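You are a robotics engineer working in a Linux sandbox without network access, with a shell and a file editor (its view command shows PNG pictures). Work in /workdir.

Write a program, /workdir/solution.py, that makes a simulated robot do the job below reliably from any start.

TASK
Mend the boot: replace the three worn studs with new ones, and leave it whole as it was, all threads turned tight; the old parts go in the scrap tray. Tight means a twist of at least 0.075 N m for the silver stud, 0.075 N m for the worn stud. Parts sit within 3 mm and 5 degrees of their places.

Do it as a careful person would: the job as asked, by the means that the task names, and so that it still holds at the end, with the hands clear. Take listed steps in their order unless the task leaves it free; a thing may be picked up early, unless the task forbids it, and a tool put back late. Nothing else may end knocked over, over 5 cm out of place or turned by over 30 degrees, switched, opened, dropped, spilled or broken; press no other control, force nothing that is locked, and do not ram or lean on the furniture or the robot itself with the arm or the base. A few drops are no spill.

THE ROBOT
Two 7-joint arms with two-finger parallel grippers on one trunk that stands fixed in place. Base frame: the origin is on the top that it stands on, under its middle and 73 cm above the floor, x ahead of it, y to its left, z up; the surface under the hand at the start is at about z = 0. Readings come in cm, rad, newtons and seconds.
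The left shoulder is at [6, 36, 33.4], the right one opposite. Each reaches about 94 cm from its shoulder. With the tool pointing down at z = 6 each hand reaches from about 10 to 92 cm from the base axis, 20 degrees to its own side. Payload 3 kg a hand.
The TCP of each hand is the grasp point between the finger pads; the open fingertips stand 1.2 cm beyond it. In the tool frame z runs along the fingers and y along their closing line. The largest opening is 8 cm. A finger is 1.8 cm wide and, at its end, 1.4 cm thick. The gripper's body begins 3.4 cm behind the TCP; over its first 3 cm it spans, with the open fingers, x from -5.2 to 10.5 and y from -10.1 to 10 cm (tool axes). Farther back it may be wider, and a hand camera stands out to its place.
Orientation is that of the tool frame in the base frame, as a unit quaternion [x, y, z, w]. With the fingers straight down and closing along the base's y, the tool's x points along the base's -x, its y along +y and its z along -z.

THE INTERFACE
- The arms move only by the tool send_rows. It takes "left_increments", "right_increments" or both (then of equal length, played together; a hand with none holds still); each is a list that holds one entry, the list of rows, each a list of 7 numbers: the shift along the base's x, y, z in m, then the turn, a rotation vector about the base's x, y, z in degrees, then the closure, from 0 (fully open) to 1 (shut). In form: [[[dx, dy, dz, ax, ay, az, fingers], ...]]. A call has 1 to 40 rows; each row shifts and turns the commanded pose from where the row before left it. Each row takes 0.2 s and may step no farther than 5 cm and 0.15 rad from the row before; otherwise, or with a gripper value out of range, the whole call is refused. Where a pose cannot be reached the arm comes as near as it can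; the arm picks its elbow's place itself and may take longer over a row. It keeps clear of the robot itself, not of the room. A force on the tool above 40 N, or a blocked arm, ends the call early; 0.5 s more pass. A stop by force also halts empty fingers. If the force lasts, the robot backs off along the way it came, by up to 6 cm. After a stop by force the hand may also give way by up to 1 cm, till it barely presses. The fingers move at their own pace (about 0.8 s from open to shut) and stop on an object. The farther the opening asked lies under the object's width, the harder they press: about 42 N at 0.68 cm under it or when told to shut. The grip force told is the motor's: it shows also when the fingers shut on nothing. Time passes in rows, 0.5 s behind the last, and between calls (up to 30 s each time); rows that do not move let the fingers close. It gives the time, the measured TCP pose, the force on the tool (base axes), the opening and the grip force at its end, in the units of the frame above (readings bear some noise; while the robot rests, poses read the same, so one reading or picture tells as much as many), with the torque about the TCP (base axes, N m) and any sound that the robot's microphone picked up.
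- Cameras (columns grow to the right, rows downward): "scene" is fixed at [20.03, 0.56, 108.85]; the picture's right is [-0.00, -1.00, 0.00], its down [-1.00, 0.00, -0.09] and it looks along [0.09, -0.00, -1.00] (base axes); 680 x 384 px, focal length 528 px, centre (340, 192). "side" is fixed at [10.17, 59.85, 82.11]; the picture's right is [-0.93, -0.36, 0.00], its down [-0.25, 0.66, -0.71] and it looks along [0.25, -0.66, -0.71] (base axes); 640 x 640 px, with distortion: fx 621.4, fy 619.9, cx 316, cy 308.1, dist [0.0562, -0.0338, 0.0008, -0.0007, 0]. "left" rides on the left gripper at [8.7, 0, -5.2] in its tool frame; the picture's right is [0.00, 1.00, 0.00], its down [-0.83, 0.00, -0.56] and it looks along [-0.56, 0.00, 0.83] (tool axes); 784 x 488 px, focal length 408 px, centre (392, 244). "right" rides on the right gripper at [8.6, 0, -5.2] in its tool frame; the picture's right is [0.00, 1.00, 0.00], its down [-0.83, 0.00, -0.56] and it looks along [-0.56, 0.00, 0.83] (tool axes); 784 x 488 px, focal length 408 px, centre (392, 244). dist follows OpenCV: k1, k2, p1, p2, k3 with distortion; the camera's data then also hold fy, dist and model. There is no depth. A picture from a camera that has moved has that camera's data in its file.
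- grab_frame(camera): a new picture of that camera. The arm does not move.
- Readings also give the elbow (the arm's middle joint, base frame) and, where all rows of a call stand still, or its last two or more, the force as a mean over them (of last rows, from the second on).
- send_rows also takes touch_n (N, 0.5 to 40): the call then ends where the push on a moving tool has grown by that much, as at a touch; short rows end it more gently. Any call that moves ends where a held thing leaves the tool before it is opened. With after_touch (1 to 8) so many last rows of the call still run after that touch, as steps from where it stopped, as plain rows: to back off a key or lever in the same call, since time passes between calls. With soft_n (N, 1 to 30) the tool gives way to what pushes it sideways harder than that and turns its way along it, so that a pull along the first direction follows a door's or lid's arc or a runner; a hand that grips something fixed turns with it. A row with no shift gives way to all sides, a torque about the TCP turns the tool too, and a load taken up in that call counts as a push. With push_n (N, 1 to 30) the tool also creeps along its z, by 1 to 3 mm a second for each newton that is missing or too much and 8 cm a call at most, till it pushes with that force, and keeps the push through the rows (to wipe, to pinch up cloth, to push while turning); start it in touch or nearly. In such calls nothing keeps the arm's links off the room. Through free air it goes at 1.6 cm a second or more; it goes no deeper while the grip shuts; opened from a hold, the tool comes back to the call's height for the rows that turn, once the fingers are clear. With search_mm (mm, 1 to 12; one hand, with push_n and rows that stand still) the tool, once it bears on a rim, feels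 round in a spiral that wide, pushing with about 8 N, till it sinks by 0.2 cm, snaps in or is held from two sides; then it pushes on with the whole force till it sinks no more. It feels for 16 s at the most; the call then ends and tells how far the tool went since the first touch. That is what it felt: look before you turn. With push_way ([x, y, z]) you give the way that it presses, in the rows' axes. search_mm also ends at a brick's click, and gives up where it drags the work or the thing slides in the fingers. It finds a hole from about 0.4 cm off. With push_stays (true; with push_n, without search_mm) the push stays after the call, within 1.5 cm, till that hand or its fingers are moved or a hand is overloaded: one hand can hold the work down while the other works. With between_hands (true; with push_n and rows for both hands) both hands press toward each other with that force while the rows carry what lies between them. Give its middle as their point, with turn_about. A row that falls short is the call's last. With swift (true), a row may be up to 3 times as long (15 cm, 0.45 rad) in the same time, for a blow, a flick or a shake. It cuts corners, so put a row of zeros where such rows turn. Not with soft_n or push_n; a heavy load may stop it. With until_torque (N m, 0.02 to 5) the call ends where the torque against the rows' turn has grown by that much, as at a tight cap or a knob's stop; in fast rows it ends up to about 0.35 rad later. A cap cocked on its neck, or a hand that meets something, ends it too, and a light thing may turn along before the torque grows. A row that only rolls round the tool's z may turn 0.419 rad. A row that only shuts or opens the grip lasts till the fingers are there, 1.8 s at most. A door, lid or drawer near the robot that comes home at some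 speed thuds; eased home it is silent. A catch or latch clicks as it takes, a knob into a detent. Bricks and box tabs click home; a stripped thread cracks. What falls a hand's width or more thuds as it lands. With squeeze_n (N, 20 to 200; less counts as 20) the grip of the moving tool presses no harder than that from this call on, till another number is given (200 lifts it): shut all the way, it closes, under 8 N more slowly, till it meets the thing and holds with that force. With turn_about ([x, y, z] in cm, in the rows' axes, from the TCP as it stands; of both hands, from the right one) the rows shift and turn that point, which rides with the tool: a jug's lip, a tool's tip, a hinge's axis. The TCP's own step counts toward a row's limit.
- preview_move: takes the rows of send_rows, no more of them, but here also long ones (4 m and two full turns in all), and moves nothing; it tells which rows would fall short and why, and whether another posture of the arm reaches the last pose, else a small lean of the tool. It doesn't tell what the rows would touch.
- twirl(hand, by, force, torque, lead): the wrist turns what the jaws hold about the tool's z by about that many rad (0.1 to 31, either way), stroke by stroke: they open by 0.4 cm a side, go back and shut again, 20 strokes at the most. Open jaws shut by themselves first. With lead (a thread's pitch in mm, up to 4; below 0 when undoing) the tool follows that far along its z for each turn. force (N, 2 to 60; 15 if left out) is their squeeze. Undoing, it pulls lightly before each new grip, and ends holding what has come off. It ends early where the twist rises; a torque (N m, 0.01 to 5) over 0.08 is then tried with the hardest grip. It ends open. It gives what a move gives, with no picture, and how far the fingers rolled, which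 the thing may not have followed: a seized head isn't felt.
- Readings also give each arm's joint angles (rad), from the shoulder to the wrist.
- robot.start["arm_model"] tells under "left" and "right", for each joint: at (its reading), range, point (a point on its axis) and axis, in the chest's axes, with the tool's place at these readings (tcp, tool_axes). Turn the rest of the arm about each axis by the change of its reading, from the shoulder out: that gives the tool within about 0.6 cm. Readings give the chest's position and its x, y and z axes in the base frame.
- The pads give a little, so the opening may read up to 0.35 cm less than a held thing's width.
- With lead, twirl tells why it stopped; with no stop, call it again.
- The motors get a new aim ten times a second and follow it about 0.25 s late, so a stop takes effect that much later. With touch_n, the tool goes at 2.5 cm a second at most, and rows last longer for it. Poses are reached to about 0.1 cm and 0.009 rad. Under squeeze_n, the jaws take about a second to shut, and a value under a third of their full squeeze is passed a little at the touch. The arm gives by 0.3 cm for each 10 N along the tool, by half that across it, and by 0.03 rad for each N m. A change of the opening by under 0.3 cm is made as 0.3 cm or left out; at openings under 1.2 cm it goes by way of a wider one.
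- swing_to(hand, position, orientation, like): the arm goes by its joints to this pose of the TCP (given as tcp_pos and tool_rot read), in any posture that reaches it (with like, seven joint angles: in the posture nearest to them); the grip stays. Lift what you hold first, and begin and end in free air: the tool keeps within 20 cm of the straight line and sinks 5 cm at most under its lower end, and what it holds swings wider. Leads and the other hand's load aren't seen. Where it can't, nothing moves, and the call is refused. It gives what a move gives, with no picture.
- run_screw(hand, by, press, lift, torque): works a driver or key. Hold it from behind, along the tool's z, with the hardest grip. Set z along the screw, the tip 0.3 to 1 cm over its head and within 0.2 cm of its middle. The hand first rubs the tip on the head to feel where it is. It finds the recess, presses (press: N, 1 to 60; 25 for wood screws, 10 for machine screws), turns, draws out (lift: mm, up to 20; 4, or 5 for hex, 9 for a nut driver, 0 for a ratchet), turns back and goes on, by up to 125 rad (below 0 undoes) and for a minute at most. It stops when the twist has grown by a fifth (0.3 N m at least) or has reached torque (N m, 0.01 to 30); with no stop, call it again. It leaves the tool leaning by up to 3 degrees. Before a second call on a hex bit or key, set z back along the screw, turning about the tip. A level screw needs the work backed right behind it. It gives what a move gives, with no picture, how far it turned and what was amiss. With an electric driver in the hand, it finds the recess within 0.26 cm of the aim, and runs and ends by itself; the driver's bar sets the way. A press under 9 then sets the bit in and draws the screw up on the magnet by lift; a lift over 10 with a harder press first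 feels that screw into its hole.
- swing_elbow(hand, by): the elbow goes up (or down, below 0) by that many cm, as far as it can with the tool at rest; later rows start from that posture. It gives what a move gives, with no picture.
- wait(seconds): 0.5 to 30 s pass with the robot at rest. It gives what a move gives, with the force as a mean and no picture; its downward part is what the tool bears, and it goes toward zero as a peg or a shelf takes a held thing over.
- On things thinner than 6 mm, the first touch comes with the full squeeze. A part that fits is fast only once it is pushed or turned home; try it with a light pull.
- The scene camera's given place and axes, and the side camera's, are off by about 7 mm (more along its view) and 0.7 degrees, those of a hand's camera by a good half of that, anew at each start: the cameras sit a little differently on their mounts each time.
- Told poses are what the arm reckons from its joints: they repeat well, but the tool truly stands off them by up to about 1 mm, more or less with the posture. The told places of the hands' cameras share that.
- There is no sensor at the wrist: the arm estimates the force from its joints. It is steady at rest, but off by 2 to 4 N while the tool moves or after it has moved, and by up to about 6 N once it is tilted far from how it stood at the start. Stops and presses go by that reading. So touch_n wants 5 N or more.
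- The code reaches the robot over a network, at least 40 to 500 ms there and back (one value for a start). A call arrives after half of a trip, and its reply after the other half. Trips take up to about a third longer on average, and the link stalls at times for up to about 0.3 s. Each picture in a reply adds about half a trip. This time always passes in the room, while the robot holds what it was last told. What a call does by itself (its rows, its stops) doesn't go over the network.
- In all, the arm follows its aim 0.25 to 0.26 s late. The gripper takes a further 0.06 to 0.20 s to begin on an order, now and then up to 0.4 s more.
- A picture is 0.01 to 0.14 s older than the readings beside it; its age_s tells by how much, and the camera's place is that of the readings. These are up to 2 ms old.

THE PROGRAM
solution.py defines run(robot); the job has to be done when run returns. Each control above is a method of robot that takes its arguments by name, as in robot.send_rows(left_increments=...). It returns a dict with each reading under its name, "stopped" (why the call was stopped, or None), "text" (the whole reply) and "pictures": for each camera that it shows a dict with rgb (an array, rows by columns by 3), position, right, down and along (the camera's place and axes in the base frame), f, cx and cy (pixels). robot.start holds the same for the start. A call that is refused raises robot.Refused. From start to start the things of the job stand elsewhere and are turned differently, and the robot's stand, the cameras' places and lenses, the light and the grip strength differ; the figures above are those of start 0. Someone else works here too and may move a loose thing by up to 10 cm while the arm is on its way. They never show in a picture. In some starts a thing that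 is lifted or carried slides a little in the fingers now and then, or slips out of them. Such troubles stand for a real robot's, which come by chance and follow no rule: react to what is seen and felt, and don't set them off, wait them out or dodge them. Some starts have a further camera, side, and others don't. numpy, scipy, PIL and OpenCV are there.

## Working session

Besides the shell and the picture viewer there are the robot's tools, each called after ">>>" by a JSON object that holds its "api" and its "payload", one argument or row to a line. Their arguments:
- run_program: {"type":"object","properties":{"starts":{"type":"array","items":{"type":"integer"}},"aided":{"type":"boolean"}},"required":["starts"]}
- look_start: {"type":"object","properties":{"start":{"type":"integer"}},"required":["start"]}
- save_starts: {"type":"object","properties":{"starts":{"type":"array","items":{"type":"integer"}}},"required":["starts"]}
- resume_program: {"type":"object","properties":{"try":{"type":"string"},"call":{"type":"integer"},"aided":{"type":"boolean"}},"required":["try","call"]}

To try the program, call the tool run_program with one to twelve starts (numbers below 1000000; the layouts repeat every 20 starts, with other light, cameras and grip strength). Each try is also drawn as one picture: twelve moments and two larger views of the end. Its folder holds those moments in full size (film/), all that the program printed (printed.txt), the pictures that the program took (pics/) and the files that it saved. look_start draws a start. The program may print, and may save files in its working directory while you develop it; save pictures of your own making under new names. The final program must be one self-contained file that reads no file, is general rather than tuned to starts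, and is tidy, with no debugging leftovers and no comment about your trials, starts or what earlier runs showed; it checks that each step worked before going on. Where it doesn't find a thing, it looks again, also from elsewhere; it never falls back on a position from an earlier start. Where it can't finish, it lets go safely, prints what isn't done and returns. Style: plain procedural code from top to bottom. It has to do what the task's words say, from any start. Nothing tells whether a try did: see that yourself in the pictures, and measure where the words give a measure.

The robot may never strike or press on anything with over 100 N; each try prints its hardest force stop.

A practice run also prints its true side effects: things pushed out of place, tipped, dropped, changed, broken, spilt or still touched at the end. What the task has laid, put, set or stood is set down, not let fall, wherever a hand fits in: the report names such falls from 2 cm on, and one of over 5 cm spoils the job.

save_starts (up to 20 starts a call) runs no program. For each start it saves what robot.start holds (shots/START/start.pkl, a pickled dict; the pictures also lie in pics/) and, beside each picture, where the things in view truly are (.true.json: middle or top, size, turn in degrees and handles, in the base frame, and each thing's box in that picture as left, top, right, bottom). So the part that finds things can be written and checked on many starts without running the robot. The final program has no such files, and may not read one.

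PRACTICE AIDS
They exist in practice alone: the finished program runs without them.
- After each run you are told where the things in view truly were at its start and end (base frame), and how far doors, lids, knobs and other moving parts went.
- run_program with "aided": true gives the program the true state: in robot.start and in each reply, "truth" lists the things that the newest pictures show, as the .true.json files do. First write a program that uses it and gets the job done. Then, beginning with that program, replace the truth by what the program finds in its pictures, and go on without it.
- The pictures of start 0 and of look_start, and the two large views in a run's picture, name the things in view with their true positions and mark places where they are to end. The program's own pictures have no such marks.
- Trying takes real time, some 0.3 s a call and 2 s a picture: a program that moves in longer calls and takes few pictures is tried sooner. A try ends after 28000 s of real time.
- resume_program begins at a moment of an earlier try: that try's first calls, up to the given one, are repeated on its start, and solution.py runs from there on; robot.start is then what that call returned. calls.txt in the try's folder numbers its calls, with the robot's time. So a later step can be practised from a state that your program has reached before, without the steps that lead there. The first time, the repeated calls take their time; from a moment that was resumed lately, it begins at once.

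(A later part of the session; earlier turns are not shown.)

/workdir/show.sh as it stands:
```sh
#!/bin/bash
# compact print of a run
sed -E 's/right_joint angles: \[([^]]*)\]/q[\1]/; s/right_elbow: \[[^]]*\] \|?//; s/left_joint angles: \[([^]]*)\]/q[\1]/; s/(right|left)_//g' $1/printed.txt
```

```bash
cd /workdir; ./show.sh runs/006_start0 | cut -c1-460 | head -50; cat runs/006_start0/solution.py | sed -n '38,200p'
```

```text
OFF 0.4
go right [36.62  8.9  19.5 ] -> [36.62  8.91 19.49] rot err [ 0.06 -0.1   0.1 ] None t 225.9 F [-0.2, 0.2, -0.2] w 1.48 q [-1.18, -0.325, 2.138, 2.217, 0.387, 0.782, -0.347]
      -> [36.6, 8.93, 18.87] F [-0.6, 0.0, 1.7] 1.48 stopped in row 9 (right hand): the force on the tool changed by as much as was asked; the commanded pose now lies on the row's line, as far along as the tool got [('s', [36.6, 8.9, 17.9], -30.0, 0)] []
   pic [32.29  1.45 24.14] [('s', [36.6, 8.9, 17.9], -30.0, 0)]
      -> [36.62, 8.95, 18.86] F [-1.0, -1.1, 6.3] 1.48 None [('s', [36.6, 9.0, 17.9], -30.0, 0)] []
      -> [36.61, 8.96, 18.86] F [0.5, 0.4, 2.4] 1.48 None [('s', [36.6, 8.9, 17.9], -150.0, 0)] []
   pic [32.23 16.43 24.15] [('s', [36.6, 8.9, 17.9], -150.0, 0)]
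      -> [36.57, 8.9, 19.07] F [-0.5, -0.2, 0.0] 1.48 None [('s', [36.6, 8.9, 18.1], -149.0, 0)] []
   pic [32.19 16.34 24.34] [('s', [36.6, 8.9, 18.1], -149.0, 0)]
      -> [36.59, 8.92, 19.11] F [0.5, -0.3, -0.3] 1.48 None [('s', [36.6, 8.9, 18.1], -10.0, 1)] []
      -> [36.57, 8.9, 19.87] F [-0.2, 0.1, -1.4] 1.48 None [('s', [36.6, 8.9, 18.9], -10.0, 1)] []
   pic [35.1   0.42 25.2 ] [('s', [36.6, 8.9, 18.9], -10.0, 1)]
OFF 0.3
go right [36.62  9.   19.5 ] -> [36.63  9.   19.45] rot err [-0.06  0.1  -0.41] None t 246.6 F [-0.9, -0.4, 0.4] w 1.48 q [-1.14, -0.356, 2.094, 2.208, 0.435, 0.801, -0.37]
      -> [36.58, 9.05, 18.88] F [-0.9, -0.4, 1.0] 1.48 stopped in row 9 (right hand): the force on the tool changed by as much as was asked; the commanded pose now lies on the row's line, as far along as the tool got [('s', [36.6, 9.0, 17.9], -30.0, 0)] []
   pic [32.26  1.59 24.18] [('s', [36.6, 9.0, 17.9], -30.0, 0)]
      -> [36.63, 9.2, 18.83] F [-0.7, 2.4, 2.2] 1.48 None [('s', [36.7, 9.3, 17.9], -30.0, 0)] []
      -> [36.59, 9.4, 18.77] F [1.6, 11.6, 2.9] 1.48 None [('s', [36.7, 9.3, 17.8], -150.0, 0)] []
   pic [32.32 16.89 24.07] [('s', [36.7, 9.3, 17.8], -150.0, 0)]
      -> [36.59, 9.4, 18.77] F [0.3, 1.0, 0.5] 1.48 stopped in row 2 (right hand): the force on the tool changed by as much as was asked; the commanded pose now lies on the row's line, as far along as the tool got [('s', [36.7, 9.3, 17.8], -150.0, 0)] []
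   pic [32.35 16.89 24.1 ] [('s', [36.7, 9.3, 17.8], -150.0, 0)]
      -> [36.67, 9.23, 18.81] F [1.2, -5.7, 1.5] 1.48 None [('s', [36.7, 9.3, 17.9], -10.0, 0)] []
      -> [36.62, 9.45, 19.56] F [-0.6, -0.1, -1.0] 1.48 None [('s', [36.6, 9.6, 18.6], -11.0, 0)] []
   pic [35.11  0.97 24.87] [('s', [36.6, 9.6, 18.6], -11.0, 0)]
OFF 0.22
go right [36.62  9.08 19.5 ] -> [36.65  9.12 19.54] rot err [ 0.31 -0.08 -0.16] None t 266.4 F [0.8, -0.7, -0.1] w 1.48 q [-1.11, -0.372, 2.063, 2.208, 0.464, 0.801, -0.394]
      -> [36.59, 9.2, 18.79] F [-0.5, 0.6, 0.8] 1.48 stopped in row 9 (right hand): the force on the tool changed by as much as was asked; the commanded pose now lies on the row's line, as far along as the tool got [('s', [36.7, 9.3, 17.9], -30.0, 0)] []
   pic [32.28  1.68 24.03] [('s', [36.7, 9.3, 17.9], -30.0, 0)]
      -> [36.6, 9.19, 18.79] F [-3.5, 1.0, 5.8] 1.48 None [('s', [36.7, 9.3, 17.9], -31.0, 0)] []
      -> [36.64, 9.42, 18.74] F [-2.0, 8.0, 5.2] 1.48 None [('s', [36.7, 9.3, 17.8], -150.0, 0)] []
   pic [32.31 16.92 24.  ] [('s', [36.7, 9.3, 17.8], -150.0, 0)]
      -> [36.64, 9.42, 18.74] F [0.1, 0.7, -1.2] 1.48 stopped in row 2 (right hand): the force on the tool changed by as much as was asked; the commanded pose now lies on the row's line, as far along as the tool got [('s', [36.7, 9.3, 17.8], -150.0, 0)] []
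   pic [32.32 16.91 24.01] [('s', [36.7, 9.3, 17.8], -150.0, 0)]
      -> [36.66, 9.23, 18.76] F [0.4, -6.9, -0.5] 1.48 None [('s', [36.7, 9.3, 17.9], -10.0, 0)] []
      -> [36.6, 9.42, 19.52] F [-0.8, 0.6, -0.2] 1.48 None [('s', [36.6, 9.6, 18.6], -10.0, 0)] []
   pic [35.1   0.94 24.81] [('s', [36.6, 9.6, 18.6], -10.0, 0)]
OFF 0.15
go right [36.62  9.15 19.5 ] -> [36.6   9.21 19.53] rot err [-0.24 -0.27  0.  ] None t 286.2 F [-0.7, -0.1, -1.2] w 1.48 q [-1.073, -0.407, 2.026, 2.197, 0.494, 0.822, -0.412]
      -> [36.62, 9.18, 18.77] F [-1.2, 0.4, 0.2] 1.48 stopped in row 9 (right hand): the force on the tool changed by as much as was asked; the commanded pose now lies on the row's line, as far along as the tool got [('s', [36.7, 9.3, 17.9], -30.0, 0)] []
   pic [32.27  1.74 24.08] [('s', [36.7, 9.3, 17.9], -30.0, 0)]
      -> [36.63, 9.18, 18.76] F [-2.4, -1.7, 5.3] 1.48 None [('s', [36.7, 9.3, 17.9], -30.0, 0)] []
      -> [36.64, 9.42, 18.7] F [0.0, 5.3, 3.9] 1.48 None [('s', [36.7, 9.3, 17.8], -150.0, 0)] []
   pic [32.37 16.92 24.03] [('s', [36.7, 9.3, 17.8], -150.0, 0)]
      -> [36.64, 9.42, 18.7] F [0.6, 3.4, -0.6] 1.48 stopped in row 2 (right hand): the force on the tool changed by as much as was asked; the commanded pose now lies on the row's line, as far along as the tool got [('s', [36.7, 9.3, 17.8], -150.0, 0)] []
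   pic [32.38 16.91 24.04] [('s', [36.7, 9.3, 17.8], -150.0, 0)]
      -> [36.66, 9.21, 18.74] F [-0.2, 0.6, -0.8] 1.48 None [('s', [36.7, 9.3, 17.9], -10.0, 0)] []
      -> [36.64, 9.2, 19.5] F [-0.2, 0.6, -0.5] 1.48 None [('s', [36.7, 9.3, 18.3], -10.0, 0)] []
   pic [35.12  0.75 24.78] [('s', [36.7, 9.3, 18.3], -10.0, 0)]
SEARCH
go right [36.62  8.95 19.5 ] -> [36.65  8.92 19.48] rot err [-0.1  -0.06 -0.1 ] None t 305.2 F [-0.1, 0.5, -0.9] w 1.48 q [-1.056, -0.415, 2.002, 2.203, 0.518, 0.827, -0.433]
def studs(robot):
    r=robot.grab_frame(camera='right')
    p,R=pose('right')
    print('   pic',r['pictures']['right']['position'],[ (t['name'][0],t['centre'],t['yaw'],t['tilt']) for t in r.get('truth',[]) if 'stud' in t['name'] and np.linalg.norm(np.array(t['centre'])-p)<4])
    return r
def tr(r):
    p,R=pose('right')
    print('      ->',r['right_tcp_pos'],'F',r['right_wrist_force'],r['right_width'],r['stopped'],[ (t['name'][0],t['centre'],t['yaw'],t['tilt']) for t in r.get('truth',[]) if 'stud' in t['name'] and np.linalg.norm(np.array(t['centre'])-p)<4], [l for l in r['text'].split('\n') if 'sound' in l or 'heard' in l or 'went' in l or 'rolled' in l])
def run(robot):
    upd(robot.start)
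    g=1-3.0/8
    for off in (0.4,0.3,0.22,0.15):
        print('OFF',off)
        unwind(robot,60,1)
        go(robot,'right',[36.62,9.3-off,19.5],ori(60),1)
        r=upd(robot.send_rows(right_increments=[[[0,0,-0.001,0,0,0,1]]*15],touch_n=5)); tr(r)
        studs(robot)
        r=upd(robot.send_rows(right_increments=[[[0,0,0,0,0,0,1]]*5],push_n=5)); tr(r)
        r=upd(robot.send_rows(right_increments=[[[0,0,0,0,0,-6,1]]*20],push_n=5)); tr(r)
        studs(robot)
        r=upd(robot.send_rows(right_increments=[[[0,0,0.0005,0,0,0,1]]*8],touch_n=5)); tr(r)
        studs(robot)
        r=upd(robot.send_rows(right_increments=[[[0,0,0,0,0,7,1]]*20])); tr(r)
        r=upd(robot.send_rows(right_increments=[[[0,0,0.001,0,0,0,1]]*8],touch_n=5)); tr(r)
        studs(robot)
    print('SEARCH')
    go(robot,'right',[36.62,9.3-0.35,19.5],ori(60),1)
    r=upd(robot.send_rows(right_increments=[[[0,0,-0.001,0,0,0,1]]*15],touch_n=5)); tr(r)
    r=upd(robot.send_rows(right_increments=[[[0,0,0,0,0,0,1]]*5],push_n=6,search_mm=5)); short(r); tr(r)
    studs(robot)
    r=upd(robot.send_rows(right_increments=[[[0,0,0,0,0,-6,1]]*20],push_n=5)); tr(r)
    r=upd(robot.send_rows(right_increments=[[[0,0,0.0005,0,0,0,1]]*8],touch_n=5)); tr(r)
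    studs(robot)
```

```bash
cd /workdir; for s in 7 10; do ./show.sh runs/008_start$s | sed -E 's/tool_rot: \[[^]]*\] \|//; s/mean force: \[[^]]*\] \|//; s/q ?\[[^]]*\]//' | cut -c1-330 | sed -n '5,40p'; done; ./show.sh runs/004_start0 | grep -i 'rolled' | sed -E 's/tool_rot: \[[^]]*\] \|//; s/mean force: \[[^]]*\] \|//' | cut -c1-420
```

```text
go left [ 27. -29.  24.] -> [ 27.05 -29.02  23.99] rot err [ 0.1  -0.06  0.1 ] None t 14.6 F [0.3, 0.8, -0.2] w 2.55 
   |clock: 15.8 | tcp_pos: [27.08, -28.98, 24.03] |  wrist_force: [-0.2, 0.4, -0.8] | wrist_torque: [-0.13, -0.12, -0.07] | width: 2.55 | finger_force: 0.1 |  | elbow: [14.49, 15.3, 57.2] | left hand out of reach, approached as far as the arm can: row 1
go left [ 27.  -29.    4.5] -> [ 27.01 -29.     4.47] rot err [0.06 0.1  0.1 ] None t 17.5 F [0.1, 1.3, 1.2] w 2.55 
   |clock: 19.4 | tcp_pos: [26.95, -29.0, 3.7] |  wrist_force: [-0.8, 0.6, 1.3] | wrist_torque: [-0.07, -0.08, 0.16] | width: 2.55 | finger_force: 0.1 |  | elbow: [17.0, 9.39, 48.69] | left joints allow a turn about the tool's z of: [4.363, -2.094] | stopped in row 7 (left hand): the force on the tool changed by as much as was a
go left [ 27. -29.  24.] -> [ 27.01 -28.98  24.06] rot err [ 0.1  -0.06 -0.16] None t 21.8 F [-0.6, 0.2, 0.1] w 2.55 
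go left [37.5 -8.3 24. ] -> [37.53 -8.31 23.86] rot err [-0.51 -0.03 -0.16] None t 24.0 F [0.3, 0.0, 0.1] w 2.55 
go left [37.5 -8.3 19. ] -> [37.47 -8.34 19.03] rot err [0.1  0.06 0.  ] None t 25.0 F [-0.6, 1.0, 0.9] w 2.55 
   |clock: 27.1 | tcp_pos: [37.5, -8.37, 17.96] |  wrist_force: [-1.3, 0.9, 0.8] | wrist_torque: [-0.02, -0.14, 0.06] | width: 2.55 | finger_force: 0.1 |  | elbow: [15.7, 25.12, 62.58] | left joints allow a turn about the tool's z of: [2.618, -3.316] | stopped in row 7 (left hand): the force on the tool changed by as much as was
   |clock: 27.9 | tcp_pos: [37.51, -8.35, 18.19] |  wrist_force: [-0.8, 0.9, -0.2] | wrist_torque: [-0.15, -0.16, -0.02] | width: 2.55 | finger_force: 0.1 |  | elbow: [15.6, 25.1, 62.7] | left joints allow a turn about the tool's z of: [2.618, -3.316]
0.06
   |clock: 40.0 | tcp_pos: [37.46, -8.35, 18.19] |  wrist_force: [0.3, -0.3, -0.6] |  wrist_torque: [0.0, 0.02, -0.04] | width: 2.46 | finger_force: 0.0 |  | elbow: [15.62, 25.2, 62.7] | fingers rolled: 0.035 | strokes: 2 | stopped: the twist at the wrist rose to the torque asked for
[('s', [37.5, -8.3, 17.3], -90.0, 0)]
0.09
   |clock: 52.0 | tcp_pos: [37.48, -8.32, 18.19] |  wrist_force: [0.2, 0.6, 0.6] |  wrist_torque: [-0.05, -0.03, 0.04] | width: 2.46 | finger_force: 0.0 |  | elbow: [15.62, 25.2, 62.7] | fingers rolled: 0.017 | strokes: 2 | stopped: the twist at the wrist rose to the torque asked for
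[('s', [37.5, -8.3, 17.3], -90.0, 0)]
0.12
   |clock: 63.4 | tcp_pos: [37.49, -8.29, 18.18] |  wrist_force: [0.0, 0.6, -0.5] |  wrist_torque: [-0.21, 0.08, -0.08] | width: 2.48 | finger_force: 0.0 |  | elbow: [15.7, 25.31, 62.71] | fingers rolled: 0.035 | strokes: 2 | stopped: the twist at the wrist rose to the torque asked for
[('s', [37.5, -8.3, 17.3], -90.0, 0)]
0.16
   |clock: 74.8 | tcp_pos: [37.49, -8.29, 18.18] |  wrist_force: [0.3, 0.0, -0.5] |  wrist_torque: [-0.13, 0.03, 0.13] | width: 2.48 | finger_force: 0.0 |  | elbow: [15.7, 25.31, 62.71] | fingers rolled: 0.0 | strokes: 2 | stopped: the twist at the wrist rose to the torque asked for
[('s', [37.5, -8.3, 17.3], -90.0, 0)]
0.22
   |clock: 84.0 | tcp_pos: [37.49, -8.19, 18.14] |  wrist_force: [0.1, 1.0, 0.4] |  wrist_torque: [-0.19, 0.0, -0.01] | width: 2.46 | finger_force: 0.0 |  | elbow: [17.4, 26.59, 62.5] | fingers rolled: 1.501 | strokes: 2
[('s', [37.5, -8.3, 17.3], -90.0, 0)]
0.3
   |clock: 99.8 | tcp_pos: [37.48, -8.23, 18.11] |  wrist_force: [-0.7, 0.4, 0.6] |  wrist_torque: [-0.08, -0.12, 0.04] | width: 2.69 | finger_force: 0.0 |  | elbow: [19.61, 28.1, 62.0] | fingers rolled: 1.501 | strokes: 2
[('s', [37.5, -8.3, 17.3], -90.0, 0)]
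0.45
   |clock: 113.9 | tcp_pos: [37.51, -8.24, 18.12] |  wrist_force: [-0.3, 0.7, 0.9] |  wrist_torque: [-0.11, 0.03, 0.04] | width: 2.65 | finger_force: 0.0 |  | elbow: [22.78, 30.41, 60.82] | fingers rolled: 1.501 | strokes: 2
[('s', [37.5, -8.3, 17.3], -90.0, 0)]
0.7
   |clock: 135.7 | tcp_pos: [37.53, -8.24, 18.15] |  wrist_force: [-0.4, 0.3, -0.2] |  wrist_torque: [-0.16, -0.04, -0.14] | width: 2.69 | finger_force: 0.0 |  | elbow: [21.39, 29.39, 61.5] | fingers rolled: 1.501 | strokes: 2
[('s', [37.5, -8.3, 17.3], -90.0, 0)]
go left [ 27. -19.  24.] -> [ 26.89 -19.09  23.98] rot err [0.21 0.14 0.1 ] None t 15.1 F [-0.8, 1.4, 1.0] w 2.58 
   |clock: 16.3 | tcp_pos: [26.9, -19.08, 23.98] |  wrist_force: [-1.2, 1.2, 0.7] | wrist_torque: [-0.06, 0.04, -0.04] | width: 2.58 | finger_force: 0.1 |  | elbow: [14.9, 23.18, 62.1] | left hand out of reach, approached as far as the arm can: row 1
go left [ 27.  -19.    4.5] -> [ 26.98 -18.95   4.54] rot err [0.21 0.14 0.1 ] None t 18.1 F [1.1, 0.9, -0.2] w 2.58 
   |clock: 20.1 | tcp_pos: [26.95, -18.96, 3.71] |  wrist_force: [1.0, 1.2, 2.2] | wrist_torque: [-0.19, 0.25, -0.14] | width: 2.58 | finger_force: 0.1 |  | elbow: [21.11, 15.41, 53.7] | left joints allow a turn about the tool's z of: [4.538, -2.443] | stopped in row 6 (left hand): the force on the tool changed by as much as was
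go left [ 27. -19.  24.] -> [ 27.   -18.94  24.02] rot err [-0.16 -0.04  0.1 ] None t 23.2 F [1.1, 0.3, -1.8] w 2.58 
go left [37.5  1.7 24. ] -> [37.5  1.7 24. ] rot err [-0.21  0.14 -0.41] None t 26.0 F [-0.3, -0.1, -0.9] w 2.58 
go left [37.5  1.7 19. ] -> [37.54  1.61 19.02] rot err [ 0.13 -0.45  0.26] None t 27.2 F [-0.5, 0.0, -1.1] w 2.58 
   |clock: 29.5 | tcp_pos: [37.49, 1.61, 17.99] |  wrist_force: [0.3, 0.3, 0.2] | wrist_torque: [0.07, 0.29, -0.07] | width: 2.58 | finger_force: 0.0 |  | elbow: [11.89, 29.78, 64.88] | left joints allow a turn about the tool's z of: [2.269, -3.316] | stopped in row 7 (left hand): the force on the tool changed by as much as was 
   |clock: 30.5 | tcp_pos: [37.47, 1.61, 18.21] |  wrist_force: [-0.3, 0.2, -0.6] | wrist_torque: [0.02, 0.18, 0.02] | width: 2.58 | finger_force: 0.2 |  | elbow: [11.71, 29.88, 65.0] | left joints allow a turn about the tool's z of: [2.269, -3.316]
0.06
   |clock: 42.8 | tcp_pos: [37.49, 1.6, 18.21] |  wrist_force: [0.8, -0.5, -0.8] |  wrist_torque: [-0.1, 0.25, -0.21] | width: 2.46 | finger_force: 0.0 |  | elbow: [11.71, 29.81, 65.02] | fingers rolled: 0.0 | strokes: 2 | stopped: the twist at the wrist rose to the torque asked for
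[('s', [37.5, 1.7, 17.3], -90.0, 0)]
0.09
   |clock: 55.0 | tcp_pos: [37.49, 1.6, 18.21] |  wrist_force: [-0.1, 1.0, -0.4] |  wrist_torque: [-0.06, 0.13, -0.11] | width: 2.46 | finger_force: 0.0 |  | elbow: [11.82, 29.8, 65.01] | fingers rolled: 0.0 | strokes: 2 | stopped: the twist at the wrist rose to the torque asked for
[('s', [37.5, 1.7, 17.3], -90.0, 0)]
0.12
   |clock: 68.1 | tcp_pos: [37.48, 1.59, 18.22] |  wrist_force: [0.2, 0.4, -1.2] |  wrist_torque: [-0.05, 0.16, -0.05] | width: 2.46 | finger_force: 0.1 |  | elbow: [11.82, 29.8, 65.01] | fingers rolled: 0.017 | strokes: 2 | stopped: the twist at the wrist rose to the torque asked for
[('s', [37.5, 1.7, 17.3], -90.0, 0)]
0.16
   |clock: 81.2 | tcp_pos: [37.48, 1.59, 18.21] |  wrist_force: [-1.0, 0.8, 0.6] |  wrist_torque: [-0.05, 0.14, -0.12] | width: 2.46 | finger_force: 0.0 |  | elbow: [11.71, 29.81, 65.01] | fingers rolled: 0.017 | strokes: 2 | stopped: the twist at the wrist rose to the torque asked for
[('s', [37.5, 1.7, 17.3], -90.0, 0)]
0.22
   |clock: 90.2 | tcp_pos: [37.44, 1.66, 18.21] |  wrist_force: [-0.5, -0.7, -1.9] |  wrist_torque: [0.12, 0.07, -0.1] | width: 2.46 | finger_force: 0.1 |  | elbow: [11.71, 29.91, 65.01] | fingers rolled: 1.501 | strokes: 2
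[('s', [37.5, 1.7, 17.3], -90.0, 0)]
0.3
   |clock: 112.8 | tcp_pos: [37.49, 1.62, 18.21] |  wrist_force: [0.5, -0.3, -0.6] |  wrist_torque: [0.09, 0.06, -0.03] | width: 2.7 | finger_force: 0.1 |  | elbow: [11.71, 29.91, 65.01] | fingers rolled: 1.501 | strokes: 2
[('s', [37.5, 1.7, 17.3], -90.0, 0)]
0.45
   |clock: 127.1 | tcp_pos: [37.49, 1.63, 18.21] |  wrist_force: [-0.4, 1.0, -0.8] |  wrist_torque: [-0.02, 0.24, -0.1] | width: 2.46 | finger_force: 0.1 |  | elbow: [11.71, 29.91, 65.01] | fingers rolled: 1.501 | strokes: 2
[('s', [37.5, 1.7, 17.3], -90.0, 0)]
0.7
   |clock: 148.9 | tcp_pos: [37.51, 1.62, 18.21] |  wrist_force: [0.3, -0.8, -0.2] |  wrist_torque: [0.1, 0.14, -0.08] | width: 2.66 | finger_force: 0.1 |  | elbow: [11.71, 29.91, 65.01] | fingers rolled: 1.501 | strokes: 2
[('s', [37.5, 1.7, 17.3], -90.0, 0)]
   |clock: 183.3 | tcp_pos: [36.63, 9.29, 19.09] |  wrist_force: [0.6, 0.1, -0.4] | wrist_torque: [0.01, -0.12, -0.07] | width: 1.52 | finger_force: 20.4 | q[-0.15, 0.457, 1.157, 2.196, -0.588, 0.834, -3.499] |  fingers rolled: -11.17 | strokes: 5 | stopped: it has come off its thread and is still held
```

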